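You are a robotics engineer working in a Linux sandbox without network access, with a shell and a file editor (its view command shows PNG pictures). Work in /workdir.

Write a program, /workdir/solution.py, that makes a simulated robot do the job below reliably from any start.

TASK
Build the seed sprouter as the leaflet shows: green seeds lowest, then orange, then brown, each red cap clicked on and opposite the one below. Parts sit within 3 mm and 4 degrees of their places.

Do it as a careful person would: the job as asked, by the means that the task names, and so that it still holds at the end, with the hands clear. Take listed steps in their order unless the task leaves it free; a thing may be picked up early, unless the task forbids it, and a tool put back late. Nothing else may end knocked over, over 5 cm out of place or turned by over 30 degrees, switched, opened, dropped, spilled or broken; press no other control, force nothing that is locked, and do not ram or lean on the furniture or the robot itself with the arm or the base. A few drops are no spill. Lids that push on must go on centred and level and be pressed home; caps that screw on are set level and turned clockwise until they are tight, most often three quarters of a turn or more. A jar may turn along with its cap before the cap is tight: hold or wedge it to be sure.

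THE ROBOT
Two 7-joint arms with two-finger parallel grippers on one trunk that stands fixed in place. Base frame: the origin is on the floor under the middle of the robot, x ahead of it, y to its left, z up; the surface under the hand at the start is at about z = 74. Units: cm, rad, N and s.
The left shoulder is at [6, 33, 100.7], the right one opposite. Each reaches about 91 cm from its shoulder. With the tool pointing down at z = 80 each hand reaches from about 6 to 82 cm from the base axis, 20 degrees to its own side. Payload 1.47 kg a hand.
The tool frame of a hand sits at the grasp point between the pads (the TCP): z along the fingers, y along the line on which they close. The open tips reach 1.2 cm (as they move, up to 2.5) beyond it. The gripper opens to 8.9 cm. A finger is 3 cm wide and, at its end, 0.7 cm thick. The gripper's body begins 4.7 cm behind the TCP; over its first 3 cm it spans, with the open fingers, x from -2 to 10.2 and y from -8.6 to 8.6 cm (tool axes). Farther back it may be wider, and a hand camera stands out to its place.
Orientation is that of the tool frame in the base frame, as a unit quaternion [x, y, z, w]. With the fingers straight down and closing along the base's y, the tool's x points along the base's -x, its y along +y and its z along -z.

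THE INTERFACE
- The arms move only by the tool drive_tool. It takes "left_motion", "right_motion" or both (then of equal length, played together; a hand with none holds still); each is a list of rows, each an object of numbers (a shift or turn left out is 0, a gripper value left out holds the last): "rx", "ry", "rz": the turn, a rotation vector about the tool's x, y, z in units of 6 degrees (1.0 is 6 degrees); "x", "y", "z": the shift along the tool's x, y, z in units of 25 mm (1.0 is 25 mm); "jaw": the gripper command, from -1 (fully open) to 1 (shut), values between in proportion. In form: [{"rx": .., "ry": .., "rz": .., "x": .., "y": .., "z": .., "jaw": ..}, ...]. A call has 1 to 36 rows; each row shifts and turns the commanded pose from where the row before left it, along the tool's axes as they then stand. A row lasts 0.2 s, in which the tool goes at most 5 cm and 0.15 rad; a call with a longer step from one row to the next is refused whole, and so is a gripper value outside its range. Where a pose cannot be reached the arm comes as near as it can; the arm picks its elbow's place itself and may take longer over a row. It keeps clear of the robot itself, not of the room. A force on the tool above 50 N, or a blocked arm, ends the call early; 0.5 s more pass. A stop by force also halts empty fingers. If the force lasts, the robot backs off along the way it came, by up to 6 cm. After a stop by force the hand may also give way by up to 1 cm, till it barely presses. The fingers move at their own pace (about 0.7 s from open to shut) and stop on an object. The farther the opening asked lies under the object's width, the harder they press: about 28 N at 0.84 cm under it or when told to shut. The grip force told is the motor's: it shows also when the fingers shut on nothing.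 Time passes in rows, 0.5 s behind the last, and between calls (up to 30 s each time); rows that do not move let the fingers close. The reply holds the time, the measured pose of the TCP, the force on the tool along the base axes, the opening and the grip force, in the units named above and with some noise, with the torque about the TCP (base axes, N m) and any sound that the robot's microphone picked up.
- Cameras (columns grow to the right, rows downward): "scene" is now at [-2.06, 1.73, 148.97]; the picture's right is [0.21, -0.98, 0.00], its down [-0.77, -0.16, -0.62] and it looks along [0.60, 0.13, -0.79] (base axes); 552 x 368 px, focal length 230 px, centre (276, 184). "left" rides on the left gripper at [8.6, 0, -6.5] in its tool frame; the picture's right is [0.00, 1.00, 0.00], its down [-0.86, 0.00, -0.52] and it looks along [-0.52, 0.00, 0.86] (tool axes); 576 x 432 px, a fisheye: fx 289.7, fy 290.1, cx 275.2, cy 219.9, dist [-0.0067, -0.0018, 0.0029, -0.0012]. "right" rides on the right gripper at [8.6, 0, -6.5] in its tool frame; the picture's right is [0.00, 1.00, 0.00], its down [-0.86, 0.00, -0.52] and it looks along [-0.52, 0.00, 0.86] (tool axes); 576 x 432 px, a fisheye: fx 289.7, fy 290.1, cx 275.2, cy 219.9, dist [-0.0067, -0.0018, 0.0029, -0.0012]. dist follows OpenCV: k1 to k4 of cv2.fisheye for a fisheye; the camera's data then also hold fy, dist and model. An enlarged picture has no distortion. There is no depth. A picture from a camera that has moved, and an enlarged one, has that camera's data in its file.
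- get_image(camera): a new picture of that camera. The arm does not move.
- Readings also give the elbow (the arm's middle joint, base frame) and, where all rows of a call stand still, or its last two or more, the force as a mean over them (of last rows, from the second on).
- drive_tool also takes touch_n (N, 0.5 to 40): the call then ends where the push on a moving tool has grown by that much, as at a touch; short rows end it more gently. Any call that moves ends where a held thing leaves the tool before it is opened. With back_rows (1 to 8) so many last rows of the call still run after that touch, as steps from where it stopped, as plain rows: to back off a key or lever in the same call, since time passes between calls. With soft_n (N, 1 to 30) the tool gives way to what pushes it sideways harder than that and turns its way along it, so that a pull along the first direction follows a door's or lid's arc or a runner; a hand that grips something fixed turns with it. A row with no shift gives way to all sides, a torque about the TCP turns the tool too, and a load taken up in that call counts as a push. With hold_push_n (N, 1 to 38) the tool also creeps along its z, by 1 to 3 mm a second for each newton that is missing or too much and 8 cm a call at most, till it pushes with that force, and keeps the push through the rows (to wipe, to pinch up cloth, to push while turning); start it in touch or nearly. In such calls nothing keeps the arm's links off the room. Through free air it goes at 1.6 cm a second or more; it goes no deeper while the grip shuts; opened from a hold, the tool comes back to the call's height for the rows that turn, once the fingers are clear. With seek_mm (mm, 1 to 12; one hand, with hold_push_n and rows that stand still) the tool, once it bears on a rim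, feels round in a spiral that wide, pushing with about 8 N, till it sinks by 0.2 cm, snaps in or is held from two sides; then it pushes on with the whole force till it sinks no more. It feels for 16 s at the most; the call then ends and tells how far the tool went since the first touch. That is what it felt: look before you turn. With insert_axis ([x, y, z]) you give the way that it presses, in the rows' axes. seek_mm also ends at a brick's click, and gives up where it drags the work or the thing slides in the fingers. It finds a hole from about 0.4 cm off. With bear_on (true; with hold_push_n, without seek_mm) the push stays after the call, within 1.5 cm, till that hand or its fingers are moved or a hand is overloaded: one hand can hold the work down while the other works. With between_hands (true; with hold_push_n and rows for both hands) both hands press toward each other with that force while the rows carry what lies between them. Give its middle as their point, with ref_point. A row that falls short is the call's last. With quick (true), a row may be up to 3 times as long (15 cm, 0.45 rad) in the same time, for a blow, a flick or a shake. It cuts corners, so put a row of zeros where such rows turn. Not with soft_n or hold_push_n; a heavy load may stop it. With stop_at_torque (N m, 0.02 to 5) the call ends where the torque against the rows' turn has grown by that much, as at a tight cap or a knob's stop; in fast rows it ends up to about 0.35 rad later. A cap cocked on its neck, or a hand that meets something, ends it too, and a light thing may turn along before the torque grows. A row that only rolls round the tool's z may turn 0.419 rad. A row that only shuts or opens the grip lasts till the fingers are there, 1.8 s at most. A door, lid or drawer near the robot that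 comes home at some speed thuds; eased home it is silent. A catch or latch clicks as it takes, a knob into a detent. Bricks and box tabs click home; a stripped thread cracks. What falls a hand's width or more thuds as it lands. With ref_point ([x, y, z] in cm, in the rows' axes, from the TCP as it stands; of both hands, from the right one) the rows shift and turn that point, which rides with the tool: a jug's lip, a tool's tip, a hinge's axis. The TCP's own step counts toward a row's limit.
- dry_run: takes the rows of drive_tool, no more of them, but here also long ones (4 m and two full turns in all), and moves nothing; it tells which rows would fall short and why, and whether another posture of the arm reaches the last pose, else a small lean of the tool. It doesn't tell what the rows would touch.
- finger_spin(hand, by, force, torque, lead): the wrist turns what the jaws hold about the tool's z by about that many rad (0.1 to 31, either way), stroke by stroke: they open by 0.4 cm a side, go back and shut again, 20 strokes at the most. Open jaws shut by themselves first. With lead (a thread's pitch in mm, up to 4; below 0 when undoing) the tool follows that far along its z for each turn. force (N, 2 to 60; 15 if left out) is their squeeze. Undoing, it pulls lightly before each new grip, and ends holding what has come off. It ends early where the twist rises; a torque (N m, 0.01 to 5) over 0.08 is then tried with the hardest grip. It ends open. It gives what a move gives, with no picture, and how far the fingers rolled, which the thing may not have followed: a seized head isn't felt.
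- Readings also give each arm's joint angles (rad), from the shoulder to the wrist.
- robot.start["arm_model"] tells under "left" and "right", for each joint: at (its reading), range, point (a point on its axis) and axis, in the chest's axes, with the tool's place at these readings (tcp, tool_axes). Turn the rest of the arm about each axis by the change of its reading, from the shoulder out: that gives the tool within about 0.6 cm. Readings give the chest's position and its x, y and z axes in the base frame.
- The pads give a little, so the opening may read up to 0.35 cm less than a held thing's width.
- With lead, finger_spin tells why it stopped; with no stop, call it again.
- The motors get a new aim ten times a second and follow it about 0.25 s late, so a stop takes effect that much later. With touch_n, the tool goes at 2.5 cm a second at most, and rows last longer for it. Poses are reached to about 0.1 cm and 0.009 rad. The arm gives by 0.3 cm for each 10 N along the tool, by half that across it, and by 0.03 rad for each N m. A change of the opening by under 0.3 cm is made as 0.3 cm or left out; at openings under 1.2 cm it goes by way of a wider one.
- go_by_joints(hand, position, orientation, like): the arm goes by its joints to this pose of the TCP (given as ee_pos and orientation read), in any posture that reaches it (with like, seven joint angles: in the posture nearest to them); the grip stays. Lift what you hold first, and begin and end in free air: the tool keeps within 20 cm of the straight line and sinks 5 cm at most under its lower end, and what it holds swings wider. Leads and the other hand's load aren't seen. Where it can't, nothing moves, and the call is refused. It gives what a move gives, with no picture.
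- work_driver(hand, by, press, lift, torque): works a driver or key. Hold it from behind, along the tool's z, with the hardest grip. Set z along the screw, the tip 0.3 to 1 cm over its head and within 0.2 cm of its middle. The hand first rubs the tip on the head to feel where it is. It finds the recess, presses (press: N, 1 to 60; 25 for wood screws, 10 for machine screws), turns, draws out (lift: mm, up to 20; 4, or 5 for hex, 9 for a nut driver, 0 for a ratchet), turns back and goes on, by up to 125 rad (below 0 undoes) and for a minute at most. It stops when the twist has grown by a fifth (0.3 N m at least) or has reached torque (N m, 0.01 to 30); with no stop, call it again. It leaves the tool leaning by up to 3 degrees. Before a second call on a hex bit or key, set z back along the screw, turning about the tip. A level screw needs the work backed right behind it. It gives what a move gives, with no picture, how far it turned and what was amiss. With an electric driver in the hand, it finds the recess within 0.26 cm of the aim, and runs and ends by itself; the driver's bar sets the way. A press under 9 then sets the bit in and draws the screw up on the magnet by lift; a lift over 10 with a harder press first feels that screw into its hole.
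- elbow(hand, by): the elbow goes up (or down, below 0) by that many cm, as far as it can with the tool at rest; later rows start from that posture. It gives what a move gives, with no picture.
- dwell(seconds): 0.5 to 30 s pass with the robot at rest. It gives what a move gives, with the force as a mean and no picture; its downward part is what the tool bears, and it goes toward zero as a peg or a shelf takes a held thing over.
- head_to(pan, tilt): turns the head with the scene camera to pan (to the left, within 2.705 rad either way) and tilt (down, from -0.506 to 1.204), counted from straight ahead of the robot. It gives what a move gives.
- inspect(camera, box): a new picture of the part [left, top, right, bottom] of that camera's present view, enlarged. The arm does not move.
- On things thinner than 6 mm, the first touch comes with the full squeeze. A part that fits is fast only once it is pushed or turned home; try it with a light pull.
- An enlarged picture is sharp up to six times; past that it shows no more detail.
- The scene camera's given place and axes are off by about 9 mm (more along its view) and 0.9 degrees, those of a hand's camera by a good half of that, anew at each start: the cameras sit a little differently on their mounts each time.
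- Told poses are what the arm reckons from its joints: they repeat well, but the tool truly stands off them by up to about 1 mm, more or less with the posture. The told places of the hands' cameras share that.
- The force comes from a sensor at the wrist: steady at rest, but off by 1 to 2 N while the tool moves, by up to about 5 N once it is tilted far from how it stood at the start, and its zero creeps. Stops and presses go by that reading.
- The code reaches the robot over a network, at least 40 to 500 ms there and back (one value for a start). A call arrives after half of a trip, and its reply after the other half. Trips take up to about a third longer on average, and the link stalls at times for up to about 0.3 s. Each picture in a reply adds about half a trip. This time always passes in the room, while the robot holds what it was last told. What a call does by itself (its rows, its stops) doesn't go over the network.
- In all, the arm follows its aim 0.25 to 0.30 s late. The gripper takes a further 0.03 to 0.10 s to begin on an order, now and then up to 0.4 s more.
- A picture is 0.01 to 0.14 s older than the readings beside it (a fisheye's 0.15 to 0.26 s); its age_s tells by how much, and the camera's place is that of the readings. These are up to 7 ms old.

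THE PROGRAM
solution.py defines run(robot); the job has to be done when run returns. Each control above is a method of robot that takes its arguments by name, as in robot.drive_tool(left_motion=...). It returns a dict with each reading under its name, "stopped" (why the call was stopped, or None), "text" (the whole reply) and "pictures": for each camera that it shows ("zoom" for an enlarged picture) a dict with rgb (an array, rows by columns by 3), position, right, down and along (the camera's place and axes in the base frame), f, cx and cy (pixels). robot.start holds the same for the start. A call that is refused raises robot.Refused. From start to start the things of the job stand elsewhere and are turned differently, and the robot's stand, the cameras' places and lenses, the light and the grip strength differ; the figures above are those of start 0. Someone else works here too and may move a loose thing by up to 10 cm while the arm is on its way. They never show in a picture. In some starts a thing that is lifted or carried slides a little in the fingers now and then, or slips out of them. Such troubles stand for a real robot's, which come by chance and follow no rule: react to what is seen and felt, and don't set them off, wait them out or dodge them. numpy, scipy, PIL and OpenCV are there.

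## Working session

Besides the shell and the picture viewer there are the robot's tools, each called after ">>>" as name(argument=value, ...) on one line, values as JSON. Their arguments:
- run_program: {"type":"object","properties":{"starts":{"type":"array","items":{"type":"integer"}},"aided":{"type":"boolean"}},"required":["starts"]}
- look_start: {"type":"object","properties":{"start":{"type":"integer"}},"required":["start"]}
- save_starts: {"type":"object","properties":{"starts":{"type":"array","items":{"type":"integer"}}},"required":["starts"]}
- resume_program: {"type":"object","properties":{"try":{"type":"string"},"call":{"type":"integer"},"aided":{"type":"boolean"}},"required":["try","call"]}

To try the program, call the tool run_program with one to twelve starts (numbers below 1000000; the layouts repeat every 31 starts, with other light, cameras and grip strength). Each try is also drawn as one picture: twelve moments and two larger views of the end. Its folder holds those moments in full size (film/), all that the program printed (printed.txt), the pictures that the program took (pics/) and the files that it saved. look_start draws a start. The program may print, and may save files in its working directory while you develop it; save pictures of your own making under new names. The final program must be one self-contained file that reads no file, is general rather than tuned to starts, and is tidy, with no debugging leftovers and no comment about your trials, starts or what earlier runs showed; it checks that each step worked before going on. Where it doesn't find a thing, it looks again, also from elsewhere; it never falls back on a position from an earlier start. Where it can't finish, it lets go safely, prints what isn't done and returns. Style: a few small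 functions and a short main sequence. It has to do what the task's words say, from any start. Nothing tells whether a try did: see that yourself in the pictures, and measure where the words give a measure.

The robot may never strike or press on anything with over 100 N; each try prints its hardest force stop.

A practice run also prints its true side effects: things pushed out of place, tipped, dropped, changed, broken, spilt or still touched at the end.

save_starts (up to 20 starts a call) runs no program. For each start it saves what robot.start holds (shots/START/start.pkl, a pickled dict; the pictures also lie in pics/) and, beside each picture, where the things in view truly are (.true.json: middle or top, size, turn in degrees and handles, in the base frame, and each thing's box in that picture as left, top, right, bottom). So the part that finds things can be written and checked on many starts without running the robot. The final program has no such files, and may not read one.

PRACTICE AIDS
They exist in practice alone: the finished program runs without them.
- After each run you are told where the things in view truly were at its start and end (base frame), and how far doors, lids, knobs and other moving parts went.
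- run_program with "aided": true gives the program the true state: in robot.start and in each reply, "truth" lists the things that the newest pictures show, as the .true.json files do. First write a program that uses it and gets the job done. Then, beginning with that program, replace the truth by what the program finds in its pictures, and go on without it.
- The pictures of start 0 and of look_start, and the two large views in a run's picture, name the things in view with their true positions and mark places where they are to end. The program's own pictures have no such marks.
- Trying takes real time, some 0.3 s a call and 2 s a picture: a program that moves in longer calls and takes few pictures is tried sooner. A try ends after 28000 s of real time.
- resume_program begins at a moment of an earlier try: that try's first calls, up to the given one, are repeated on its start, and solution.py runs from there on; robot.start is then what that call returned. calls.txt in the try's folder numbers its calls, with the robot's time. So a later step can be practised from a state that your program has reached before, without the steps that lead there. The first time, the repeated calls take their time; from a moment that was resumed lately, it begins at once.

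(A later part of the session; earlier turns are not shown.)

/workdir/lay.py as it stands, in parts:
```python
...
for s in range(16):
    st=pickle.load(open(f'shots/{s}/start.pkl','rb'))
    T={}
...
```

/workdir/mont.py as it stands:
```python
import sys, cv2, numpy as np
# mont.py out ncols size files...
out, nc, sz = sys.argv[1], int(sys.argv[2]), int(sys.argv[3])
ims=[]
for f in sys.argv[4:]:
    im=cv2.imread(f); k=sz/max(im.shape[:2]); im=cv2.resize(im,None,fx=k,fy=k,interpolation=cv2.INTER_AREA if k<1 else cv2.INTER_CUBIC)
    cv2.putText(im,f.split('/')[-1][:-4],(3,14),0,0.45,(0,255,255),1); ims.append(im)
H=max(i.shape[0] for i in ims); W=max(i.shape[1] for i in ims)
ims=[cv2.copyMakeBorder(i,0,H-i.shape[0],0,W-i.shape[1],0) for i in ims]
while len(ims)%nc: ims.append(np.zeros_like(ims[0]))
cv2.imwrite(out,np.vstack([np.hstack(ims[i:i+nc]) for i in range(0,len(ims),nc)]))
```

View /workdir/a.png

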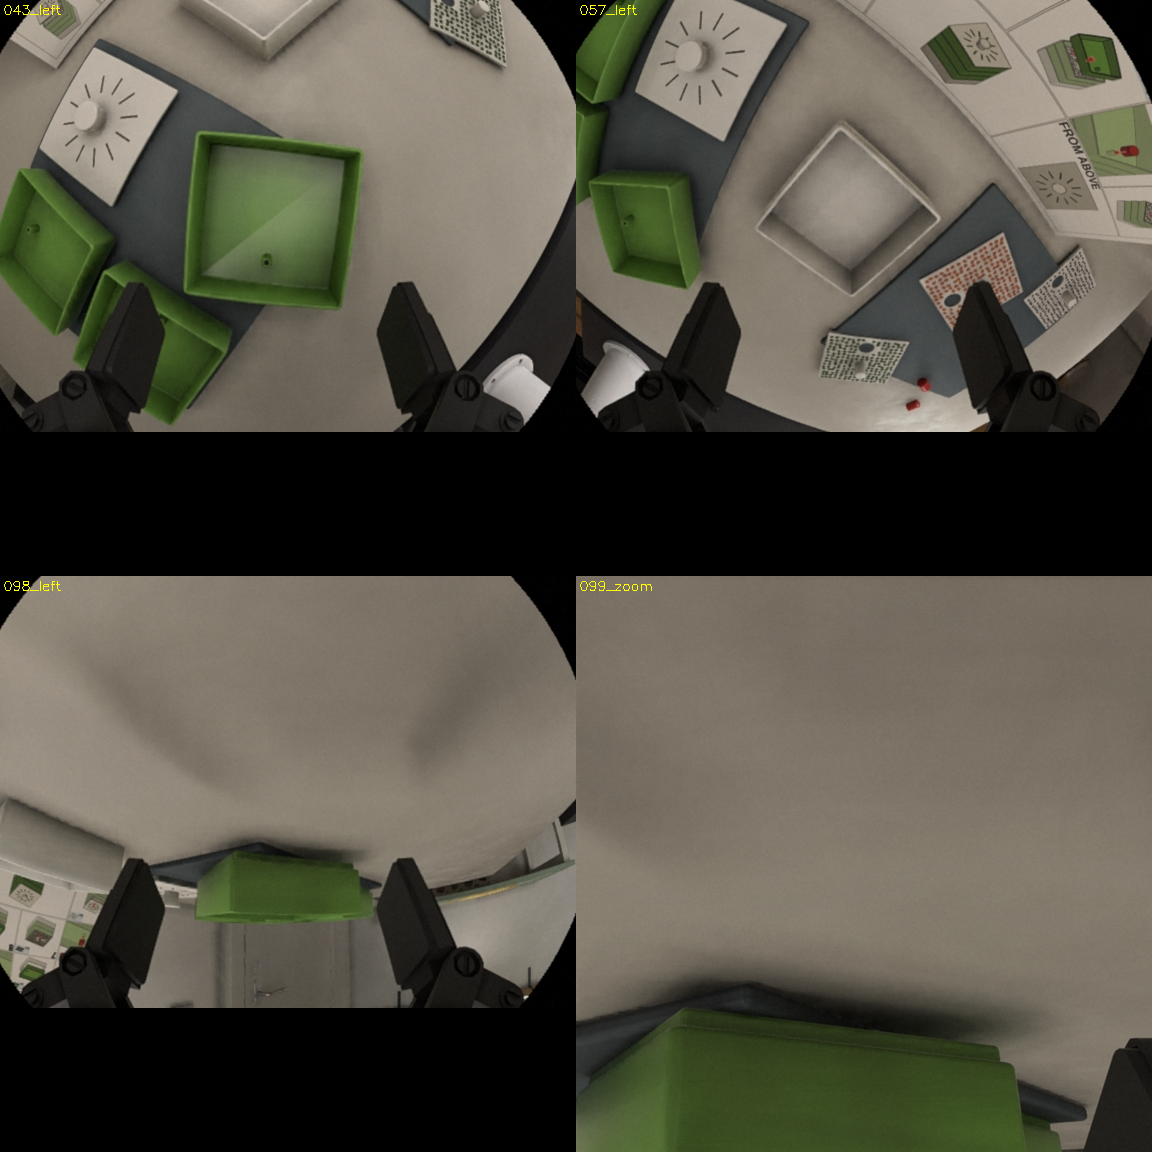

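```bash
cd /workdir; cat > vis0.py <<'EOF'
import numpy as np, cv2, json, glob
from scipy.optimize import least_squares
from scipy.spatial.transform import Rotation as Rot

def load(f):
    d=json.load(open(f[:-4]+'.json')); d['rgb']=cv2.imread(f)[...,::-1].copy(); return d

def spin(yaw):
    return Rot.from_euler('z', yaw, degrees=True).as_matrix()

class View:
    def __init__(self, pic, fix=np.zeros(6)):
        self.pic, self.fix = pic, fix
        self.rgb = pic['rgb'].astype(np.float32)
        self.axes = np.array([pic['right'], pic['down'], pic['along']], float)
        self.place = np.array(pic['position'], float)
    def eye(self):
        return self.place + self.fix[:3] @ self.axes
    def project(self, pts, fix=None):
        fix = self.fix if fix is None else fix
        c = ((pts - self.place) @ self.axes.T - fix[:3]) @ Rot.from_rotvec(fix[3:]).as_matrix()
        r = np.hypot(c[..., 0], c[..., 1]) + 1e-9
        if 'dist' in self.pic:
            t = np.arctan2(r, c[..., 2])
            k = t * np.polyval([*self.pic['dist'][::-1], 1], np.minimum(t, 1.3) ** 2) / r
        else:
            k = 1 / np.maximum(c[..., 2], 1e-3)
        f = self.pic['f']
        return c[..., :2] * k[..., None] * [f, self.pic.get('fy', f)] + [self.pic['cx'], self.pic['cy']]
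    def channel(self, colour):
        r, g, b = np.moveaxis(self.rgb, -1, 0)
        return {'green': g - (r + b) / 2, 'white': (r+g+b)/3, 'red': r - (g + b) / 2}[colour]

def sample(img, uv):
    uv = uv.astype(np.float32)
    return cv2.remap(img, uv[..., 0], uv[..., 1], cv2.INTER_LINEAR, borderMode=cv2.BORDER_CONSTANT, borderValue=(np.nan,)*3)

def square(size, n=24):
    s = np.linspace(-0.43, 0.43, n) * size
    pts = np.vstack([np.c_[np.full(n, size / 2), s, 0 * s] @ spin(90 * k).T for k in range(4)])
    along = np.repeat([spin(90 * k)[:, 1] for k in range(4)], n, 0)
    out = np.repeat([spin(90 * k)[:, 0] for k in range(4)], n, 0)
    return pts, along, out

def edges(view, chan, pts, along, out, reach):
    uv = view.project(pts)
    t = view.project(pts + 0.1 * along) - uv
    n = t[:, ::-1] * [1, -1] / np.linalg.norm(t, axis=1)[:, None]
    n *= np.sign(((view.project(pts + 0.1 * out) - uv) * n).sum(1))[:, None]
    s = np.arange(-reach - 1, reach + 1.01, 0.25)
    prof = np.mean([sample(chan, (uv + k * t)[:, None] + s[:, None] * n[:, None]) for k in (-2, -1, 0, 1, 2)], 0)
    fall = np.nan_to_num(prof[:, :-4] - prof[:, 4:])
    s = s[2:-2]
    i = fall.argmax(1); j = np.clip(i, 2, len(s) - 3); rows = np.arange(len(i))
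    a, b, c = fall[rows, j - 2], fall[rows, j], fall[rows, j + 2]
    at = s[j] + 0.5 * np.clip(0.5 * (a - c) / np.minimum(a - 2 * b + c, -1e-6), -1, 1)
    good = (i == j) & (b > 1.5)
    return uv + at[:, None] * n, n, good, b
EOF
cat > t1.py <<'EOF'
from vis0 import *
F=sorted(glob.glob('runs/004_start0/pics/*left.png'))[1:17]
objs=[('green',12,[49,35.1,79.4,124]),('white',12,[64.2,18.5,78.5,-92]),('white',12,[67.5,38.4,75.6,-83]),('white',11.1,[46.8,1.7,75.1,28])]
V=[View(load(f)) for f in F]
def model(p,size):
    pts,al,out=square(size); R=spin(p[3]); return pts@R.T+p[:3], al@R.T, out@R.T
def run(idx, free):
    P=np.array([o[2]+[o[1]] for o in objs],float); fix=np.zeros(6)
    for reach in (9,5,3,2,2):
        obs=[]
        for i in idx:
            v=V[i]; v.fix=fix; k=i//4
            m=model(P[k],P[k,4]); uv,n,good,b=edges(v,v.channel(objs[k][0]),*m,reach); obs.append((v,k,uv,n,good))
        def res(x):
            Q=x[6:].reshape(4,5)
            return np.concatenate([((v.project(model(Q[k],Q[k,4])[0],x[:6])-uv)*n).sum(1)[g] for v,k,uv,n,g in obs]+[x[:3]/0.5,x[3:6]/0.01, (Q[:2,2]-[79.4,78.5])*(0.01 if free else 30), (Q[:,4]-[12,12,12,11.1])*(0.01 if free else 30)])
        s=least_squares(res,np.r_[fix,P.ravel()],loss='cauchy',f_scale=reach/5,x_scale='jac')
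        fix=s.x[:6]; P=s.x[6:].reshape(4,5)
    print('fix',np.round(fix[:3],3),np.round(np.degrees(fix[3:]),3),'med',np.median(abs(s.fun)).round(3)); print(np.round(P[sorted({i//4 for i in idx})],3))
    return fix,P,obs
for k in range(4): run(range(4*k,4*k+4),False)
run(range(16),False)
fix,P,obs=run(range(16),True)
np.save('fix0.npy',fix)
for i,(v,k,uv,n,g) in enumerate(obs):
    v.fix=fix
    s=least_squares(lambda q:((v.project(model(q,P[k,4])[0])-uv)*n).sum(1)[g],P[k,:4],loss='cauchy',f_scale=0.4)
    print(i,g.sum(),np.round(s.x-P[k,:4],3),np.median(abs(s.fun)).round(2))
EOF
python3 t1.py
```

```text
fix [ 0.16  -0.069  0.831] [-0.201  0.325  0.03 ] med 0.138
[[ 48.959  35.196  79.04  123.7    12.003]]
fix [ 0.255 -0.066  0.543] [-0.33   0.125  0.225] med 0.11
[[ 64.131  18.588  78.414 -92.172  11.999]]
fix [ 0.259 -0.046  0.573] [-0.241  0.104  0.66 ] med 0.079
[[ 67.485  38.534  75.657 -83.358  12.005]]
fix [ 0.113 -0.04   0.6  ] [-0.279  0.466  0.021] med 0.101
[[46.798  1.764 75.158 27.808 11.103]]
fix [ 0.201 -0.068  0.582] [-0.306  0.242  0.442] med 0.113
[[ 48.956  35.204  79.202 123.27   12.057]
 [ 64.132  18.585  78.368 -92.363  12.001]
 [ 67.484  38.535  75.676 -83.121  11.993]
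 [ 46.798   1.762  75.101  27.354  11.14 ]]
fix [ 0.198 -0.072  0.556] [-0.312  0.252  0.411] med 0.114
[[ 48.956  35.204  79.196 123.302  12.076]
 [ 64.132  18.585  78.366 -92.332  12.017]
 [ 67.484  38.535  75.675 -83.091  12.006]
 [ 46.798   1.761  75.098  27.388  11.155]]
0 96 [-0.035 -0.023  0.061  0.067] 0.26
1 96 [-0.015  0.006 -0.008  0.046] 0.11
2 94 [ 0.016  0.001 -0.019  0.002] 0.16
3 96 [ 0.01  -0.006  0.008 -0.   ] 0.09
4 96 [-0.011 -0.004  0.01  -0.003] 0.14
5 96 [-0.004 -0.005 -0.009 -0.011] 0.08
6 96 [0.012 0.003 0.001 0.018] 0.1
7 96 [-0.001  0.005 -0.01  -0.029] 0.1
8 96 [-0.012 -0.001  0.014  0.021] 0.06
9 96 [ 0.003  0.008 -0.013  0.009] 0.04
10 96 [ 0.007 -0.001  0.014 -0.005] 0.09
11 96 [ 0.003 -0.007 -0.008 -0.003] 0.08
12 96 [-0.006 -0.     0.005  0.018] 0.06
13 96 [-0.013  0.016 -0.002 -0.026] 0.09
14 96 [ 0.008 -0.017 -0.005 -0.026] 0.04
15 96 [0.007 0.008 0.005 0.012] 0.09
```

```bash
cd /workdir; cat > t2.py <<'EOF'
from vis0 import *
fix=np.load('fix0.npy')
F=sorted(glob.glob('runs/004_start0/pics/*left.png'))[1:17]
V=[View(load(f),fix) for f in F]
Z=[View(load(f'runs/003_start0/pics/{n}_zoom.png'),fix) for n in ('008','010','013','015')]
def circle(r,n=48):
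    a=np.linspace(0,2*np.pi,n,endpoint=False); out=np.c_[np.cos(a),np.sin(a),0*a]
    return r*out, np.c_[-np.sin(a),np.cos(a),0*a], out
def fitc(views,pose,q,chan,sign,reaches=(4,2,1.5)):
    R=spin(pose[3]); q=np.array(q,float)
    def m(q):
        p,a,o=circle(q[3]); return (p+q[:3])@R.T+pose[:3],a@R.T*0.2,o@R.T
    for reach in reaches:
        obs=[(v,*edges(v,sign*v.channel(chan),*m(q),reach)[:3]) for v in views]
        s=least_squares(lambda q:np.concatenate([((v.project(m(q)[0])-uv)*n).sum(1)[g] for v,uv,n,g in obs]),q,loss='cauchy',f_scale=0.3); q=s.x
    print(np.round(q,3),np.median(abs(s.fun)).round(2),len(s.fun))
tier=np.array([48.956,35.204,74.8,123.3]); grid=np.array([46.798,1.761,74.8,27.39]); lid=np.array([67.484,38.535,74.8,-83.1])
fitc(V[:4]+Z[:2],tier,[3.5,0,2.3,0.22],'green',-1)
fitc(V[12:16],grid,[3.5,0,0.3,1.2],'white',-1)
fitc(V[12:16],grid,[0,0,2.6,0.7],'white',1)
fitc(V[8:12]+Z[2:3],lid,[0,0,3.2,1.2],'white',1)
def ortho(v,pose,c,half,px=300):
    s=np.linspace(-half,half,px); X,Y=np.meshgrid(s,-s)
    P=(np.stack([X,Y,0*X],-1)+c)@spin(pose[3]).T+pose[:3]
    return np.nan_to_num(sample(v.rgb,v.project(P)))
def side(v,pose,c,half,px=300):
    c=np.array(c)@spin(pose[3]).T+pose[:3]; d=c-v.eye(); e=np.cross(d,[0,0,1]); e/=np.linalg.norm(e)
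    s=np.linspace(-half,half,px); X,Y=np.meshgrid(s,-s)
    return np.nan_to_num(sample(v.rgb,v.project(c+X[...,None]*e+Y[...,None]*[0,0,1])))
ims=[ortho(Z[0],tier,[3.5,0,2.3],1.5),side(Z[1],tier,[3.5,0,1.5],1.5),ortho(V[12],grid,[2,0,0.3],3),side(Z[2],lid,[0,0,2],3)]
for im in ims:
    for k in range(0,300,50): im[k,::4]=255; im[::4,k]=255
cv2.imwrite('a.png',np.clip(np.hstack(ims)*1.3,0,255)[...,::-1].astype(np.uint8))
EOF
python3 t2.py
```

```text
[3.41  0.017 2.226 0.177] 0.25 267
[3.411e+00 2.000e-03 2.830e-01 1.105e+00] 0.17 192
[-0.202  0.1    2.961  0.657] 0.45 86
[ 0.013 -0.026  3.075  1.335] 0.26 235
```

View /workdir/a.png

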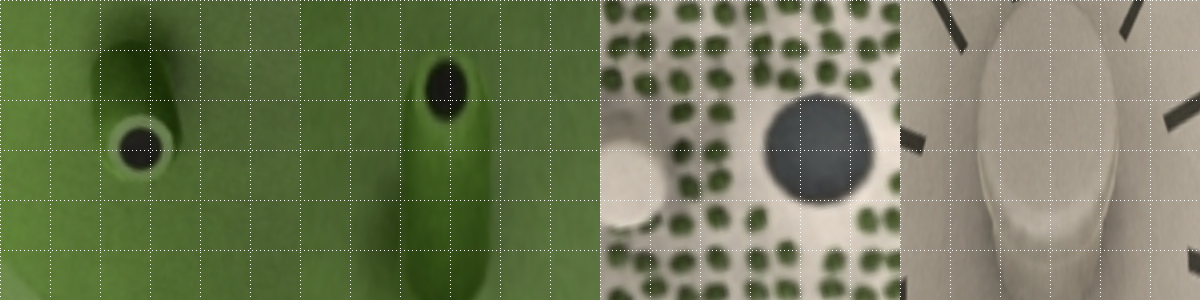

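```bash
cd /workdir; cat > base.py <<'EOF'
import numpy as np, cv2, pickle, time
from scipy.spatial.transform import Rotation as Rot

def axes(yaw, tilt=0.0):
    return (Rot.from_euler('z', yaw, degrees=True) * Rot.from_euler('y', 180 + tilt, degrees=True)).as_matrix()

class Arm:
    def __init__(s, robot, name):
        s.robot, s.name = robot, name
        s.take(robot.start)
        s.pose = np.r_[s.p, 0, 0]
    def take(s, r):
        s.r = r
        s.p = np.array(r[s.name+'_ee_pos'], float)
        s.R = Rot.from_quat(r[s.name+'_orientation']).as_matrix()
        return r
    def rows(s, way, step=4.0, turn=8, jaw=None, cmd=False):
        p, R, pose = s.p, s.R, np.r_[s.p, s.pose[3:]]
        if cmd: pose=s.pose; p,R=pose[:3],axes(*pose[3:])
        out = []
        for goal in way:
            goal = np.array(goal, float); d = goal-pose
            n = max(1, int(np.ceil(max(np.linalg.norm(d[:3])/step, np.linalg.norm(d[3:])/turn))))
            for i in range(1,n+1):
                q = pose + d*i/n; Q = axes(*q[3:])
                row = dict(zip(['x','y','z','rx','ry','rz'], map(float, [*(R.T@(q[:3]-p)/2.5), *(Rot.from_matrix(R.T@Q).as_rotvec(degrees=True)/6)])))
                if jaw is not None: row['jaw'] = jaw
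                out.append(row); p,R=q[:3],Q
            pose = goal
        return out
    def say(s, tag):
        r=s.r
        extra=[l for l in r['text'].split('\n') if not l.startswith(('left_','right_','time','chest','head','left joints','right joints'))]
        print(s.name[0], tag, np.round(s.pose,2), 'err', np.round(s.p-s.pose[:3],2), np.round(np.degrees(Rot.from_matrix(s.R@axes(*s.pose[3:]).T).as_rotvec()),1), 'F', r[s.name+'_wrist_force'], 'M', r[s.name+'_moment'], 'o', r[s.name+'_opening'], r[s.name+'_grip_force'], *extra)
    def go(s, *way, step=4.0, turn=8, jaw=None, cmd=False, still=0, **kw):
        rows = s.rows(way, step, turn, jaw, cmd)+[{}]*still
        for i in range(0, len(rows), 36):
            r = s.take(s.robot.drive_tool(**{s.name+'_motion': rows[i:i+36]}, **kw))
        s.pose=np.array(way[-1],float); s.say('go')
        return r
    def jaw(s, w):
        r = s.take(s.robot.drive_tool(**{s.name+'_motion': [{'jaw': 1-2*w/8.9}]})); s.say('jaw')
        return r
    def dwell(s,t=0.5):
        s.take(s.robot.dwell(seconds=t)); s.say('dwell')
    def q(s): print('   q', s.r[s.name+'_joint angles'], s.r[s.name+'_elbow'])
def truth(robot, name):
    r=robot.get_image(camera='scene')
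    for t in r.get('truth',[]):
        if name in t['name']: print('   T', t['name'], t['centre'], t['yaw'], t['tilt'])
def u(a): return np.array([np.cos(np.radians(a)), np.sin(np.radians(a))])
EOF
cat > exp.py <<'EOF'
def run(robot):
    L, R = Arm(robot,'left'), Arm(robot,'right')
    rng=np.random.default_rng(0)
    for i in range(8):
        L.go([50+rng.uniform(-5,5),30+rng.uniform(-5,5),95+rng.uniform(-3,3),120+rng.uniform(-20,20),0],cmd=True)
        L.dwell(); L.dwell()
    print('tier')
    c=np.array([48.956,35.204]); y=123.3
    g=c+5.875*u(y+90)
    L.go([*g,86,y,0],jaw=0.4); robot.get_image(camera='left')
    L.go([*g,79.6,y,0],step=1.5,still=2); robot.get_image(camera='left')
    L.jaw(0); robot.get_image(camera='left')
    L.go([*g,86,y,0],step=1.5,still=2); robot.get_image(camera='left')
    b=np.array([64.132,18.585]); y=87.67
    g=b+5.875*u(y+90)
    L.go([*g,86,y,0],step=2,still=2); robot.get_image(camera='left')
    L.go([*g,84,y,0],step=1,still=3); robot.get_image(camera='left')
    L.go([*g,82,y,0],step=0.2,touch_n=3); L.dwell(); robot.get_image(camera='left')
    L.jaw(2); 
    L.go([*g,92,y,0]); robot.get_image(camera='left'); truth(robot,'tier'); truth(robot,'bowl')
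    L.go([45,45,100,y,0])
    print('cap')
    c=np.array([48.2,-10.8]); y=-114; t=-22
    def at(c,z,y,t,hold):
        return [*(np.r_[c,z]-axes(y,t)@hold),y,t]
    hold=np.array([0.6,0,1.8])
    R.go(at(c,83,y,t,hold),jaw=0.1,still=2); robot.get_image(camera='right')
    R.go(at(c,75.7,y,t,hold),step=0.5,touch_n=3); robot.get_image(camera='right')
    R.jaw(0); robot.get_image(camera='right')
    R.go(at(c,86,y,t,hold),still=2); robot.get_image(camera='right')
    s=np.array([36,-5]); y=-110; t=68
    R.go(at(s,86,y,t,hold),still=2); R.q(); robot.get_image(camera='scene')
    R.go(at(s,78,y,t,hold),still=2,step=1); R.q(); robot.get_image(camera='scene')
    R.go(at(s,74.9,y,t,hold),step=0.2,touch_n=2); R.q(); robot.get_image(camera='right');  robot.get_image(camera='scene')
    R.jaw(4); robot.get_image(camera='right')
    R.go(at(s,86,y,t,hold),still=2); truth(robot,'cap')
EOF
cat base.py exp.py > solution.py
```

```text
(no output)
```

>>> run_program(starts=[0], aided=true)

```text
start 0: the program ran to its end; ended at 82 s after 64 calls; force stops 0; side effects: none; picture: runs/005_start0/film.png
truly, at the start (base frame, cm): drip bowl middle [64.2, 18.5, 76.2], turned -92.0 degrees; sprouting tier middle [50.3, 51.8, 77.1], turned -83.0 degrees; bean seed grid middle [46.8, 1.7, 76.1], turned 28.0 degrees; sprouting tier middle [49.0, 35.1, 77.1], turned 124.0 degrees; lentil seed grid middle [66.2, -0.4, 76.1], turned 163.0 degrees; sprouting tier middle [64.4, 52.0, 77.1], turned 3.0 degrees; radish seed grid middle [74.4, -14.8, 76.1], turned 87.0 degrees; sprouter lid middle [67.5, 38.4, 76.4], turned -83.0 degrees; siphon cap middle [48.2, -10.8, 75.7], turned 66.0 degrees; siphon cap middle [41.0, -16.6, 74.9], turned -98.0 degrees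; siphon cap middle [60.9, -10.1, 75.7], turned 48.0 degrees; seed board middle [61.0, -6.5, 74.4], turned -90.0 degrees; tier board middle [58.9, 45.1, 74.4], turned -83.0 degrees
truly, at the end (base frame, cm): drip bowl middle [64.1, 18.5, 76.2], turned -92.0 degrees; sprouting tier middle [50.3, 51.8, 77.1], turned -83.0 degrees; bean seed grid middle [46.8, 1.7, 76.1], turned 28.0 degrees; sprouting tier middle [64.1, 18.5, 80.2], turned 88.0 degrees; lentil seed grid middle [66.2, -0.4, 76.1], turned 163.0 degrees; sprouting tier middle [64.4, 52.0, 77.1], turned 3.0 degrees; radish seed grid middle [74.4, -14.8, 76.1], turned 87.0 degrees; sprouter lid middle [67.5, 38.4, 76.4], turned -83.0 degrees; siphon cap middle [37.0, -4.1, 74.9], turned -38.0 degrees; siphon cap middle [60.6, -9.9, 75.7], turned 143.0 degrees; seed board middle [61.0, -6.5, 74.4], turned -90.0 degrees; tier board middle [58.9, 45.1, 74.4], turned -83.0 degrees
[ 0.1 -0.1 -0.1] F [-0.1, 0.6, 0.7] M [0.0, 0.03, 0.05] o 0.28 25.0
l jaw [58.26 18.82 82.   87.67  0.  ] err [ 0.04 -0.    0.71] [ 0.1 -0.1 -0.1] F [0.2, 0.2, 0.4] M [-0.03, 0.03, 0.0] o 2.0 0.1
l go [58.26 18.82 92.   87.67  0.  ] err [-0.07  0.02  0.09] [ 0.1 -0.2 -0.1] F [-0.2, 0.0, -0.1] M [0.0, -0.02, 0.0] o 2.0 0.1
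   T sprouting tier [50.3, 51.8, 77.1] -83.0 0
   T sprouting tier [64.1, 18.5, 80.2] 88.0 0
   T sprouting tier [64.4, 52.0, 77.1] 3.0 0
   T tier board [58.9, 45.1, 74.4] -83.0 0
   T drip bowl [64.1, 18.5, 76.2] -92.0 0
l go [ 45.    45.   100.    87.67   0.  ] err [-0.07 -0.03 -0.06] [ 0.1  0.1 -0.1] F [-0.2, -0.1, -0.2] M [0.01, -0.03, 0.0] o 2.0 0.0
cap
r go [  48.25  -10.69   84.89 -114.    -22.  ] err [-0.01  0.05  0.01] [ 0.1 -0.1 -0.1] F [0.0, -0.1, -0.4] M [-0.01, 0.02, -0.02] o 3.96 0.1
r go [  48.25  -10.69   77.59 -114.    -22.  ] err [ 0.02 -0.03  0.04] [0.  0.2 0. ] F [0.0, -0.1, -0.1] M [0.0, 0.0, -0.02] o 3.96 0.0
r jaw [  48.25  -10.69   77.59 -114.    -22.  ] err [ 0.05 -0.02  0.12] [ 0.2 -0.   0. ] F [-0.1, 0.4, 2.3] M [0.02, 0.0, -0.02] o 1.76 28.2
r go [  48.25  -10.69   87.89 -114.    -22.  ] err [-0.05  0.06 -0.06] [-0.4  0.2 -0. ] F [0.1, 0.1, -0.1] M [-0.01, 0.02, -0.02] o 1.76 28.0
r go [  35.35   -6.78   86.12 -110.     68.  ] err [-0.01 -0.03  0.03] [0.3 0.  0.1] F [-0.1, 0.0, -0.2] M [0.02, -0.02, -0.02] o 1.76 28.1
   q [1.864, -1.339, -1.782, 3.035, 0.141, -0.52, -1.724] [19.19, -59.01, 106.39]
r go [  35.35   -6.78   78.12 -110.     68.  ] err [ 0.01  0.04 -0.12] [-0.3 -0.1  0.1] F [-0.4, -0.1, 0.1] M [-0.01, -0.02, -0.06] o 1.76 28.2
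   q [1.941, -1.541, -2.135, 2.922, -0.044, -0.565, -1.934] [20.68, -58.8, 98.8]
r go [  35.35   -6.78   75.02 -110.     68.  ] err [ 0.01 -0.03  1.32] [ 0.3 -0.1 -0.5] F [-0.1, -0.1, 0.7] M [-0.02, -0.03, -0.05] o 1.76 27.9 stopped in row 11 (right hand): the force on the tool changed by as much as was asked; the commanded pose now lies on the row's line, as far along as the tool got
   q [1.932, -1.595, -2.203, 2.892, -0.089, -0.56, -1.969] [20.3, -58.81, 96.9]
r jaw [  35.35   -6.78   75.02 -110.     68.  ] err [-0.   -0.02  1.32] [ 0.2 -0.  -0.4] F [-0.4, -0.1, 0.2] M [-0.02, -0.03, -0.05] o 4.04 0.0
r go [  35.35   -6.78   86.12 -110.     68.  ] err [ 0.06 -0.05  0.02] [-0.1  0.1  0.1] F [-0.3, 0.1, -0.2] M [0.02, -0.04, -0.07] o 4.04 0.0
   T siphon cap [37.0, -4.1, 74.9] -38.0 88
   T siphon cap [41.0, -16.6, 74.9] -98.0 89
   T siphon cap [60.6, -9.9, 75.7] 143.0 88
```

```bash
cd /workdir; head -36 runs/005_start0/printed.txt | cut -c1-330 | sed 's/\[[-0-9. ]*\] err/err/; s/ M \[[^]]*\]//' | awk 'NR<=24{sub(/F .*/,""); printf "%s%s", $0, (NR%3?"":"\n"); next}{print}'; cd runs/005_start0/pics; F=($(ls *.png | tail -n +4)); echo ${F[@]}; python3 /workdir/mont.py /workdir/a.png 3 440 ${F[@]:1:6};  python3 /workdir/mont.py /workdir/b.png 3 440 ${F[@]:10:9}
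```

```text
l go err [0.05 0.01 0.01] [ 0.1 -0.1 -0.1] l dwell err [ 0.03  0.01 -0.02] [ 0.2  0.  -0.1] l dwell err [ 0.03  0.01 -0.02] [ 0.2  0.  -0.1] 
l go err [0.04 0.02 0.06] [-0.  -0.1  0.1] l dwell err [0.02 0.   0.02] [ 0.1 -0.  -0. ] l dwell err [0.02 0.   0.02] [ 0.1 -0.  -0. ] 
l go err [-0.01 -0.    0.01] [ 0.  -0.3 -0.3] l dwell err [0.02 0.03 0.01] [ 0.  -0.3 -0.1] l dwell err [0.02 0.03 0.02] [ 0.  -0.3 -0.1] 
l go err [ 0.07 -0.02 -0.07] [ 0.2 -0.1 -0. ] l dwell err [ 0.03  0.   -0.04] [ 0.1 -0.2 -0.2] l dwell err [ 0.04  0.   -0.04] [ 0.1 -0.2 -0.2] 
l go err [-0.   -0.02 -0.05] [ 0.1 -0.1  0. ] l dwell err [ 0.01 -0.   -0.03] [ 0.  -0.2 -0.1] l dwell err [ 0.01 -0.   -0.04] [ 0.  -0.2 -0.1] 
l go err [ 0.01  0.06 -0.04] [-0.  -0.3 -0.1] l dwell err [ 0.04  0.09 -0.08] [ 0.  -0.2 -0.1] l dwell err [ 0.04  0.09 -0.08] [ 0.  -0.2 -0.1] 
l go err [ 0.05 -0.01 -0.02] [-0.1  0.  -0.1] l dwell err [ 0.04 -0.01 -0.02] [-0.  -0.1 -0.1] l dwell err [ 0.04 -0.01 -0.02] [-0.  -0.1 -0.1] 
l go err [ 0.02  0.06 -0.07] [-0.1  0.2  0. ] l dwell err [ 0.03  0.05 -0.03] [-0.   0.2  0.2] l dwell err [ 0.03  0.05 -0.03] [-0.   0.2  0.2] 
tier
l go err [ 0.03 -0.01 -0.04] [ 0.1 -0.3 -0.5] F [0.1, 0.2, 0.0] o 2.68 0.1
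l go err [ 0.05  0.02 -0.01] [0.  0.3 0.2] F [0.4, 0.1, 0.1] o 2.68 0.2
l jaw err [0.06 0.01 0.01] [0.1 0.1 0.2] F [0.3, -0.3, 0.2] o 0.28 24.9
l go err [-0.06  0.06  0.04] [-0.1 -0.1 -0.2] F [0.2, 0.2, -1.0] o 0.28 25.1
l go err [ 0.04  0.03 -0.03] [-0.  -0.2  0.4] F [0.0, 0.2, -0.9] o 0.28 24.9
l go err [-0.02  0.02  0.03] [-0.1  0.4 -0.1] F [0.2, 0.0, -0.7] o 0.28 25.3
l go err [ 0.05 -0.    0.71] [ 0.1 -0.1 -0.1] F [0.3, 0.1, 0.5] o 0.28 24.7 stopped in row 10 (left hand): the force on the tool changed by as much as was asked; the commanded pose now lies on the row's line, as far along as the tool got
l dwell err [ 0.04 -0.    0.71] [ 0.1 -0.1 -0.1] F [-0.1, 0.6, 0.7] o 0.28 25.0
l jaw err [ 0.04 -0.    0.71] [ 0.1 -0.1 -0.1] F [0.2, 0.2, 0.4] o 2.0 0.1
l go err [-0.07  0.02  0.09] [ 0.1 -0.2 -0.1] F [-0.2, 0.0, -0.1] o 2.0 0.1
   T sprouting tier [50.3, 51.8, 77.1] -83.0 0
031_left.png 034_left.png 036_left.png 038_left.png 041_left.png 043_left.png 047_left.png 050_left.png 051_scene.png 052_scene.png 056_right.png 058_right.png 061_right.png 063_right.png 066_scene.png 068_scene.png 070_right.png 071_scene.png 073_right.png 075_scene.png
```

View /workdir/a.png

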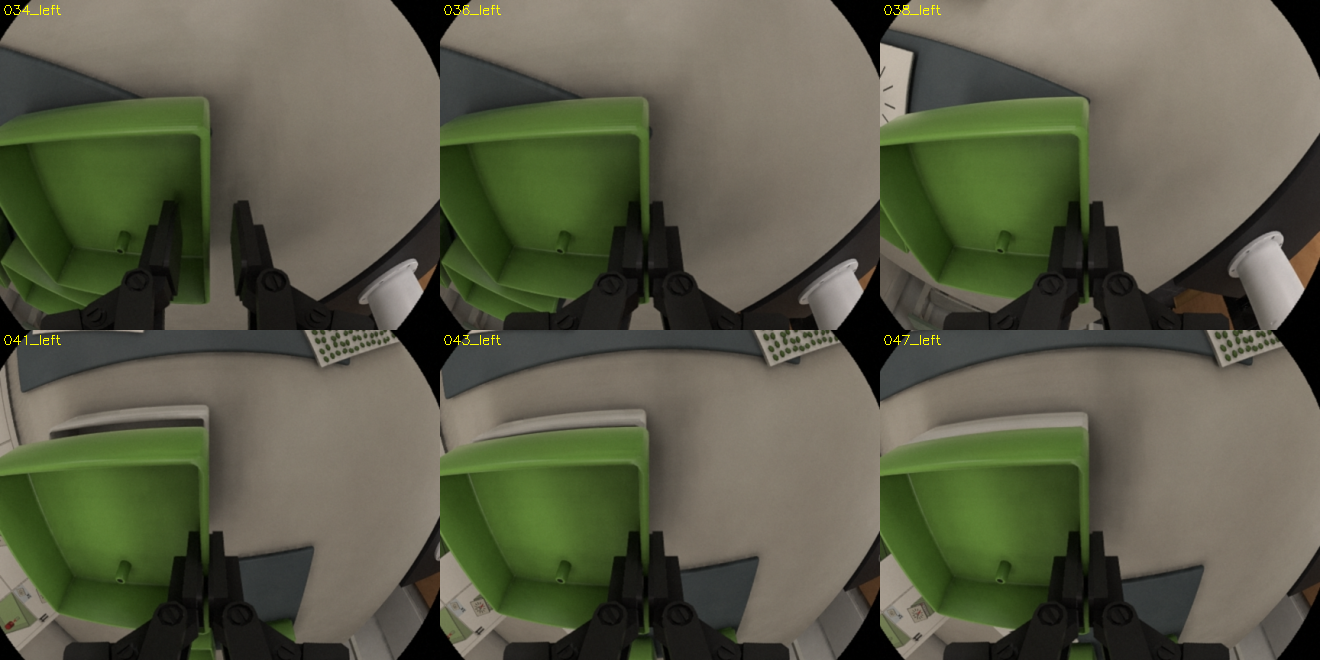

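View /workdir/b.png

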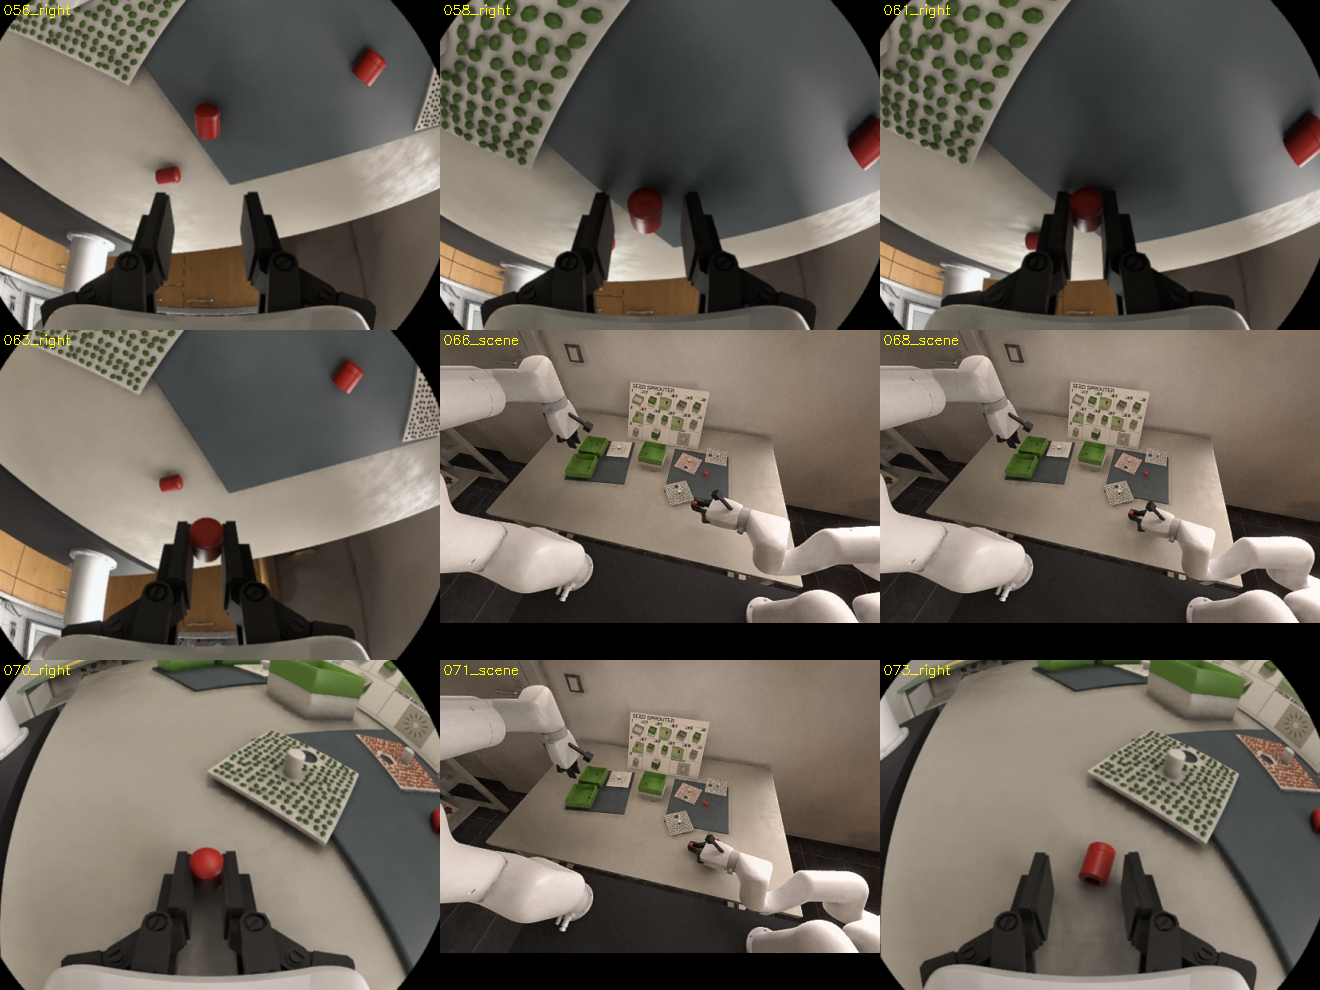

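```bash
cd /workdir; cat > t3.py <<'EOF'
from vis0 import *
import pickle
ims=[]
for s in (0,3,5,14):
    st=pickle.load(open(f'shots/{s}/start.pkl','rb'))
    v=View(st['pictures']['scene'])
    X,Y=np.meshgrid(np.arange(110,0,-0.4),np.arange(100,-70,-0.4),indexing='ij')
    im=np.nan_to_num(sample(v.rgb,v.project(np.stack([X,Y,74+0*X],-1)))).astype(np.uint8).copy()
    for x in range(0,110,10): im[min(int((110-x)/0.4),274),::3]=(255,255,0); cv2.putText(im,str(x),(0,int((110-x)/0.4)),0,0.35,(255,255,0))
    for y in range(-60,100,20): im[::3,int((100-y)/0.4)]=(255,255,0); cv2.putText(im,str(y),(int((100-y)/0.4),10),0,0.35,(255,255,0))
    ims.append(im)
cv2.imwrite('a.png',np.vstack([np.hstack(ims[:2]),np.hstack(ims[2:])])[...,::-1])
ims=[cv2.resize(cv2.imread(f'runs/005_start0/pics/{n}_scene.png')[140:230,280:400],None,fx=2.5,fy=2.5,interpolation=cv2.INTER_CUBIC) for n in ('052','066','068','075')]
cv2.imwrite('b.png',np.hstack(ims))
EOF
python3 t3.py
```

```text
(no output)
```

View /workdir/a.png

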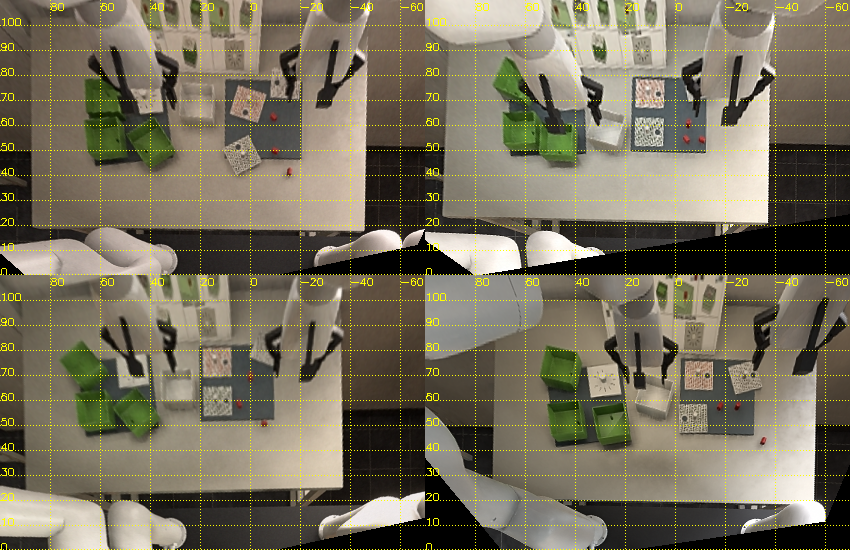

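View /workdir/b.png

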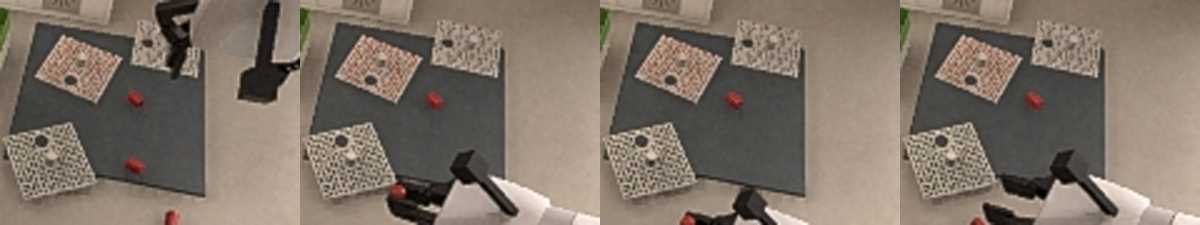

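```bash
cd /workdir; cat > exp.py <<'EOF'
def fk(robot,a):
    m=robot.start['arm_model'][a.name]; q=a.r[a.name+'_joint angles']
    R=np.eye(3); t=np.zeros(3); out=[]
    for i in range(7):
        p=np.array(m['point'][i]); out.append(R@p+t+[0,0,100.7])
        Q=Rot.from_rotvec(np.array(m['axis'][i])*(q[i]-m['at'][i])).as_matrix()
        t=t+R@(p-Q@p); R=R@Q
    print('   q',q,'elbow',np.round(out[3],1),'j6',np.round(out[5],1),'j7',np.round(out[6],1))
def at(c,z,y,t,hold):
    return [*(np.r_[c,z]-axes(y,t)@hold),y,t]
def run(robot):
    L, R = Arm(robot,'left'), Arm(robot,'right')
    c=np.array([48.956,35.204]); y=123.3
    g=c+5.875*u(y+90)
    L.go([*g,86,y,0],jaw=0.4)
    L.go([*g,79.6,y,0],step=1.5,still=2)
    L.jaw(0)
    L.go([*g,86,y,0],step=1.5,still=2)
    b=np.array([64.132,18.585]); y=87.67
    g=b+5.875*u(y+90)
    L.go([*g,86,y,0],step=2,still=2)
    L.go([*g,84,y,0],step=1,still=3)
    L.go([*g,82,y,0],step=0.2,touch_n=3)
    L.jaw(2); 
    L.go([*g,92,y,0],[45,45,100,y,0])
    print('cap')
    c=np.array([48.2,-10.8]); y=-114; t=-12
    hold=np.array([-0.55,0,2.1])
    R.go(at(c,83,y,t,hold),jaw=0.3,still=2)
    R.go(at(c,75.7,y,t,hold),step=0.5,touch_n=3)
    R.jaw(0); robot.get_image(camera='right')
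    R.go(at(c,86,y,t,hold),still=2)
    s=np.array([33,12]); y=-90; t=68
    R.go(at(s,86,y,t,hold),still=2); fk(robot,R)
    R.go(at(s,77,y,t,hold),still=2,step=1); fk(robot,R); robot.get_image(camera='scene')
    R.go(at(s,74.8,y,t,hold),step=0.2,touch_n=2); fk(robot,R); robot.get_image(camera='right')
    R.jaw(4); robot.get_image(camera='right')
    R.go(at(s,86,y,t,hold),[35,-30,100,-90,0]); truth(robot,'cap')
    T=[t for t in robot.get_image(camera='scene')['truth'] if 'cap' in t['name'] and t['centre'][0]<38][0]
    s=np.array(T['centre'][:2]); y=87.67
    L.go([*s,95,y,0],[*s,82,y,0],jaw=0.3,still=2); robot.get_image(camera='left')
    L.go([*s,77.2,y,0],step=1,still=2); L.jaw(0); robot.get_image(camera='left')
    g=b+3.4*u(87.67)
    L.go([*s,92,y,0],[*g,92,y,0],[*g,84,y,0],still=3); robot.get_image(camera='left')
    L.go([*g,81,y,0],step=0.2,touch_n=3); robot.get_image(camera='left')
    for f in (8,15,22,30):
        L.take(robot.drive_tool(left_motion=[{}]*8,hold_push_n=f)); L.say('push%d'%f)
    robot.get_image(camera='left')
    L.jaw(3); L.go([*g,92,y,0],still=2); robot.get_image(camera='left'); truth(robot,'cap')
    print('grid')
    c=np.array([46.8,1.76]); y=27.39+90
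    L.go([*c,92,y,0],[*c,83,y,0],still=2); robot.get_image(camera='left')
    L.go([*c,78.1,y,0],step=1,still=2); L.jaw(0); robot.get_image(camera='left')
    y=87.67+90
    L.go([*c,90,L.pose[3],0],[*b,90,y,0],[*b,86.5,y,0],still=3); robot.get_image(camera='left')
    L.go([*b,81,y,0],step=0.3,touch_n=3); robot.get_image(camera='left')
    L.jaw(2.6); L.go([*b,95,y,0],[*b,95,y,25],still=2); robot.get_image(camera='left'); truth(robot,'grid')
    print('lid')
    c=np.array([67.484,38.535]); y=-83.1+180
    L.go([*c,95,y,0],[*c,83,y,0],jaw=0,still=2)
    L.go([*c,78.4,y,0],step=1,still=2); L.jaw(0); robot.get_image(camera='left')
    y=87.67
    L.go([*c,90,L.pose[3],0],[*b,90,y,0],[*b,87.5,y,0],still=3); robot.get_image(camera='left')
    L.go([*b,84.5,y,0],step=0.2,touch_n=3); robot.get_image(camera='left')
    L.jaw(4.6); L.go([*b,98,y,0],still=2); robot.get_image(camera='left'); truth(robot,'lid')
EOF
cat base.py exp.py > solution.py
```

```text
(no output)
```

>>> run_program(starts=[0], aided=true)

```text
start 0: the program ran to its end; ended at 112 s after 67 calls; force stops 0; side effects: none; picture: runs/006_start0/film.png
truly, at the start (base frame, cm): drip bowl middle [64.2, 18.5, 76.2], turned -92.0 degrees; sprouting tier middle [50.3, 51.8, 77.1], turned -83.0 degrees; bean seed grid middle [46.8, 1.7, 76.1], turned 28.0 degrees; sprouting tier middle [49.0, 35.1, 77.1], turned 124.0 degrees; lentil seed grid middle [66.2, -0.4, 76.1], turned 163.0 degrees; sprouting tier middle [64.4, 52.0, 77.1], turned 3.0 degrees; radish seed grid middle [74.4, -14.8, 76.1], turned 87.0 degrees; sprouter lid middle [67.5, 38.4, 76.4], turned -83.0 degrees; siphon cap middle [48.2, -10.8, 75.7], turned 66.0 degrees; siphon cap middle [41.0, -16.6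, 74.9], turned -98.0 degrees; siphon cap middle [60.9, -10.1, 75.7], turned 48.0 degrees; seed board middle [61.0, -6.5, 74.4], turned -90.0 degrees; tier board middle [58.9, 45.1, 74.4], turned -83.0 degrees
truly, at the end (base frame, cm): drip bowl middle [64.1, 18.5, 76.2], turned -92.0 degrees; sprouting tier middle [50.3, 51.8, 77.1], turned -83.0 degrees; sprouting tier middle [64.1, 18.5, 80.2], turned 88.0 degrees; lentil seed grid middle [66.2, -0.4, 76.1], turned 163.0 degrees; sprouting tier middle [64.4, 52.0, 77.1], turned 3.0 degrees; radish seed grid middle [74.4, -14.8, 76.1], turned 87.0 degrees; sprouter lid middle [64.0, 18.6, 83.5], turned -92.0 degrees; siphon cap middle [41.0, -16.6, 74.9], turned -98.0 degrees; siphon cap middle [60.6, -9.8, 75.7], turned 140.0 degrees; sprouter leaflet middle [88.0, 16.7, 87.3], turned -91.0 degrees; seed board middle [61.0, -6.5, 74.4], turned -90.0 degrees; tier board middle [58.9, 45.1, 74.4], turned -83.0 degrees
.1 0.4] F [0.3, 0.1, -0.4] M [-0.02, 0.04, 0.01] o 3.0 0.0
   T siphon cap [64.4, 21.8, 80.0] -87.0 0
   T siphon cap [41.0, -16.6, 74.9] -98.0 89
grid
l go [ 46.8    1.76  83.   117.39   0.  ] err [-0.04  0.02  0.01] [-0.3  0.  -0.3] F [0.4, 0.0, 0.3] M [-0.01, 0.07, 0.0] o 3.0 0.1
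l go [ 46.8    1.76  78.1  117.39   0.  ] err [-0.01  0.02 -0.02] [0.2 0.1 0.1] F [-0.1, -0.4, -0.2] M [0.07, -0.03, 0.01] o 3.0 0.0
l jaw [ 46.8    1.76  78.1  117.39   0.  ] err [-0.01  0.01  0.01] [0.1 0.2 0.1] F [-0.7, -0.8, 0.6] M [0.12, 0.0, 0.04] o 1.6 28.4
l go [ 64.13  18.58  86.5  177.67   0.  ] err [-0.08 -0.02  0.08] [ 0.1 -0.3  0. ] F [0.4, 0.2, -0.6] M [-0.04, 0.05, 0.01] o 1.6 28.3
l go [ 64.13  18.58  81.   177.67   0.  ] err [-0.07  0.    4.79] [0.  0.2 0. ] F [-0.3, -0.1, 0.0] M [0.05, -0.07, 0.02] o 1.6 28.2 stopped in row 5 (left hand): the force on the tool changed by as much as was asked; the commanded pose now lies on the row's line, as far along as the tool got
l jaw [ 64.13  18.58  81.   177.67   0.  ] err [-0.07  0.    4.78] [0.  0.2 0. ] F [0.0, 0.0, -0.1] M [0.01, -0.01, 0.01] o 2.56 0.0
l go [ 64.13  18.58  95.   177.67  25.  ] err [0.02 0.   0.02] [-0.2 -0.3  0.1] F [0.4, -0.2, -0.3] M [0.03, 0.04, 0.02] o 2.56 0.1
   T bean seed grid [64.2, 18.4, 79.9] 86.0 0
   T lentil seed grid [66.2, -0.4, 76.1] 163.0 0
   T radish seed grid [74.4, -14.8, 76.1] 87.0 0
lid
l go [67.48 38.53 83.   96.9   0.  ] err [-0.05  0.04  0.01] [ 0.3  0.2 -0.1] F [-0.1, 0.1, 0.1] M [0.0, -0.02, 0.0] o 4.48 0.1
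l go [67.48 38.53 78.4  96.9   0.  ] err [ 0.04 -0.01 -0.04] [-0.2  0.1 -0.1] F [0.1, 0.1, 0.2] M [0.0, 0.02, 0.0] o 4.48 0.0
l jaw [67.48 38.53 78.4  96.9   0.  ] err [ 0.04 -0.01 -0.02] [-0.2  0.1 -0.1] F [0.6, 0.2, 0.3] M [-0.03, 0.06, 0.0] o 2.76 28.0
l go [64.13 18.58 87.5  87.67  0.  ] err [ 0.08 -0.02 -0.01] [ 0.2 -0.2 -0.1] F [0.1, 0.0, -0.8] M [0.01, 0.01, 0.0] o 2.76 27.5
l go [64.13 18.58 84.5  87.67  0.  ] err [-0.09  0.07  0.98] [-0.3  0.   0.2] F [0.0, -0.2, 1.2] M [0.0, 0.14, -0.07] o 2.76 27.8 stopped in row 12 (left hand): the force on the tool changed by as much as was asked; the commanded pose now lies on the row's line, as far along as the tool got
l jaw [64.13 18.58 84.5  87.67  0.  ] err [-0.08  0.07  0.98] [-0.3  0.   0.2] F [0.4, -0.2, -0.1] M [0.02, 0.05, 0.0] o 4.6 0.0
l go [64.13 18.58 98.   87.67  0.  ] err [ 0.03 -0.12  0.01] [ 0.1  0.1 -0.3] F [-0.1, 0.0, 0.1] M [-0.01, -0.02, 0.01] o 4.6 0.0
   T sprouter lid [64.0, 18.6, 83.5] -92.0 0
```

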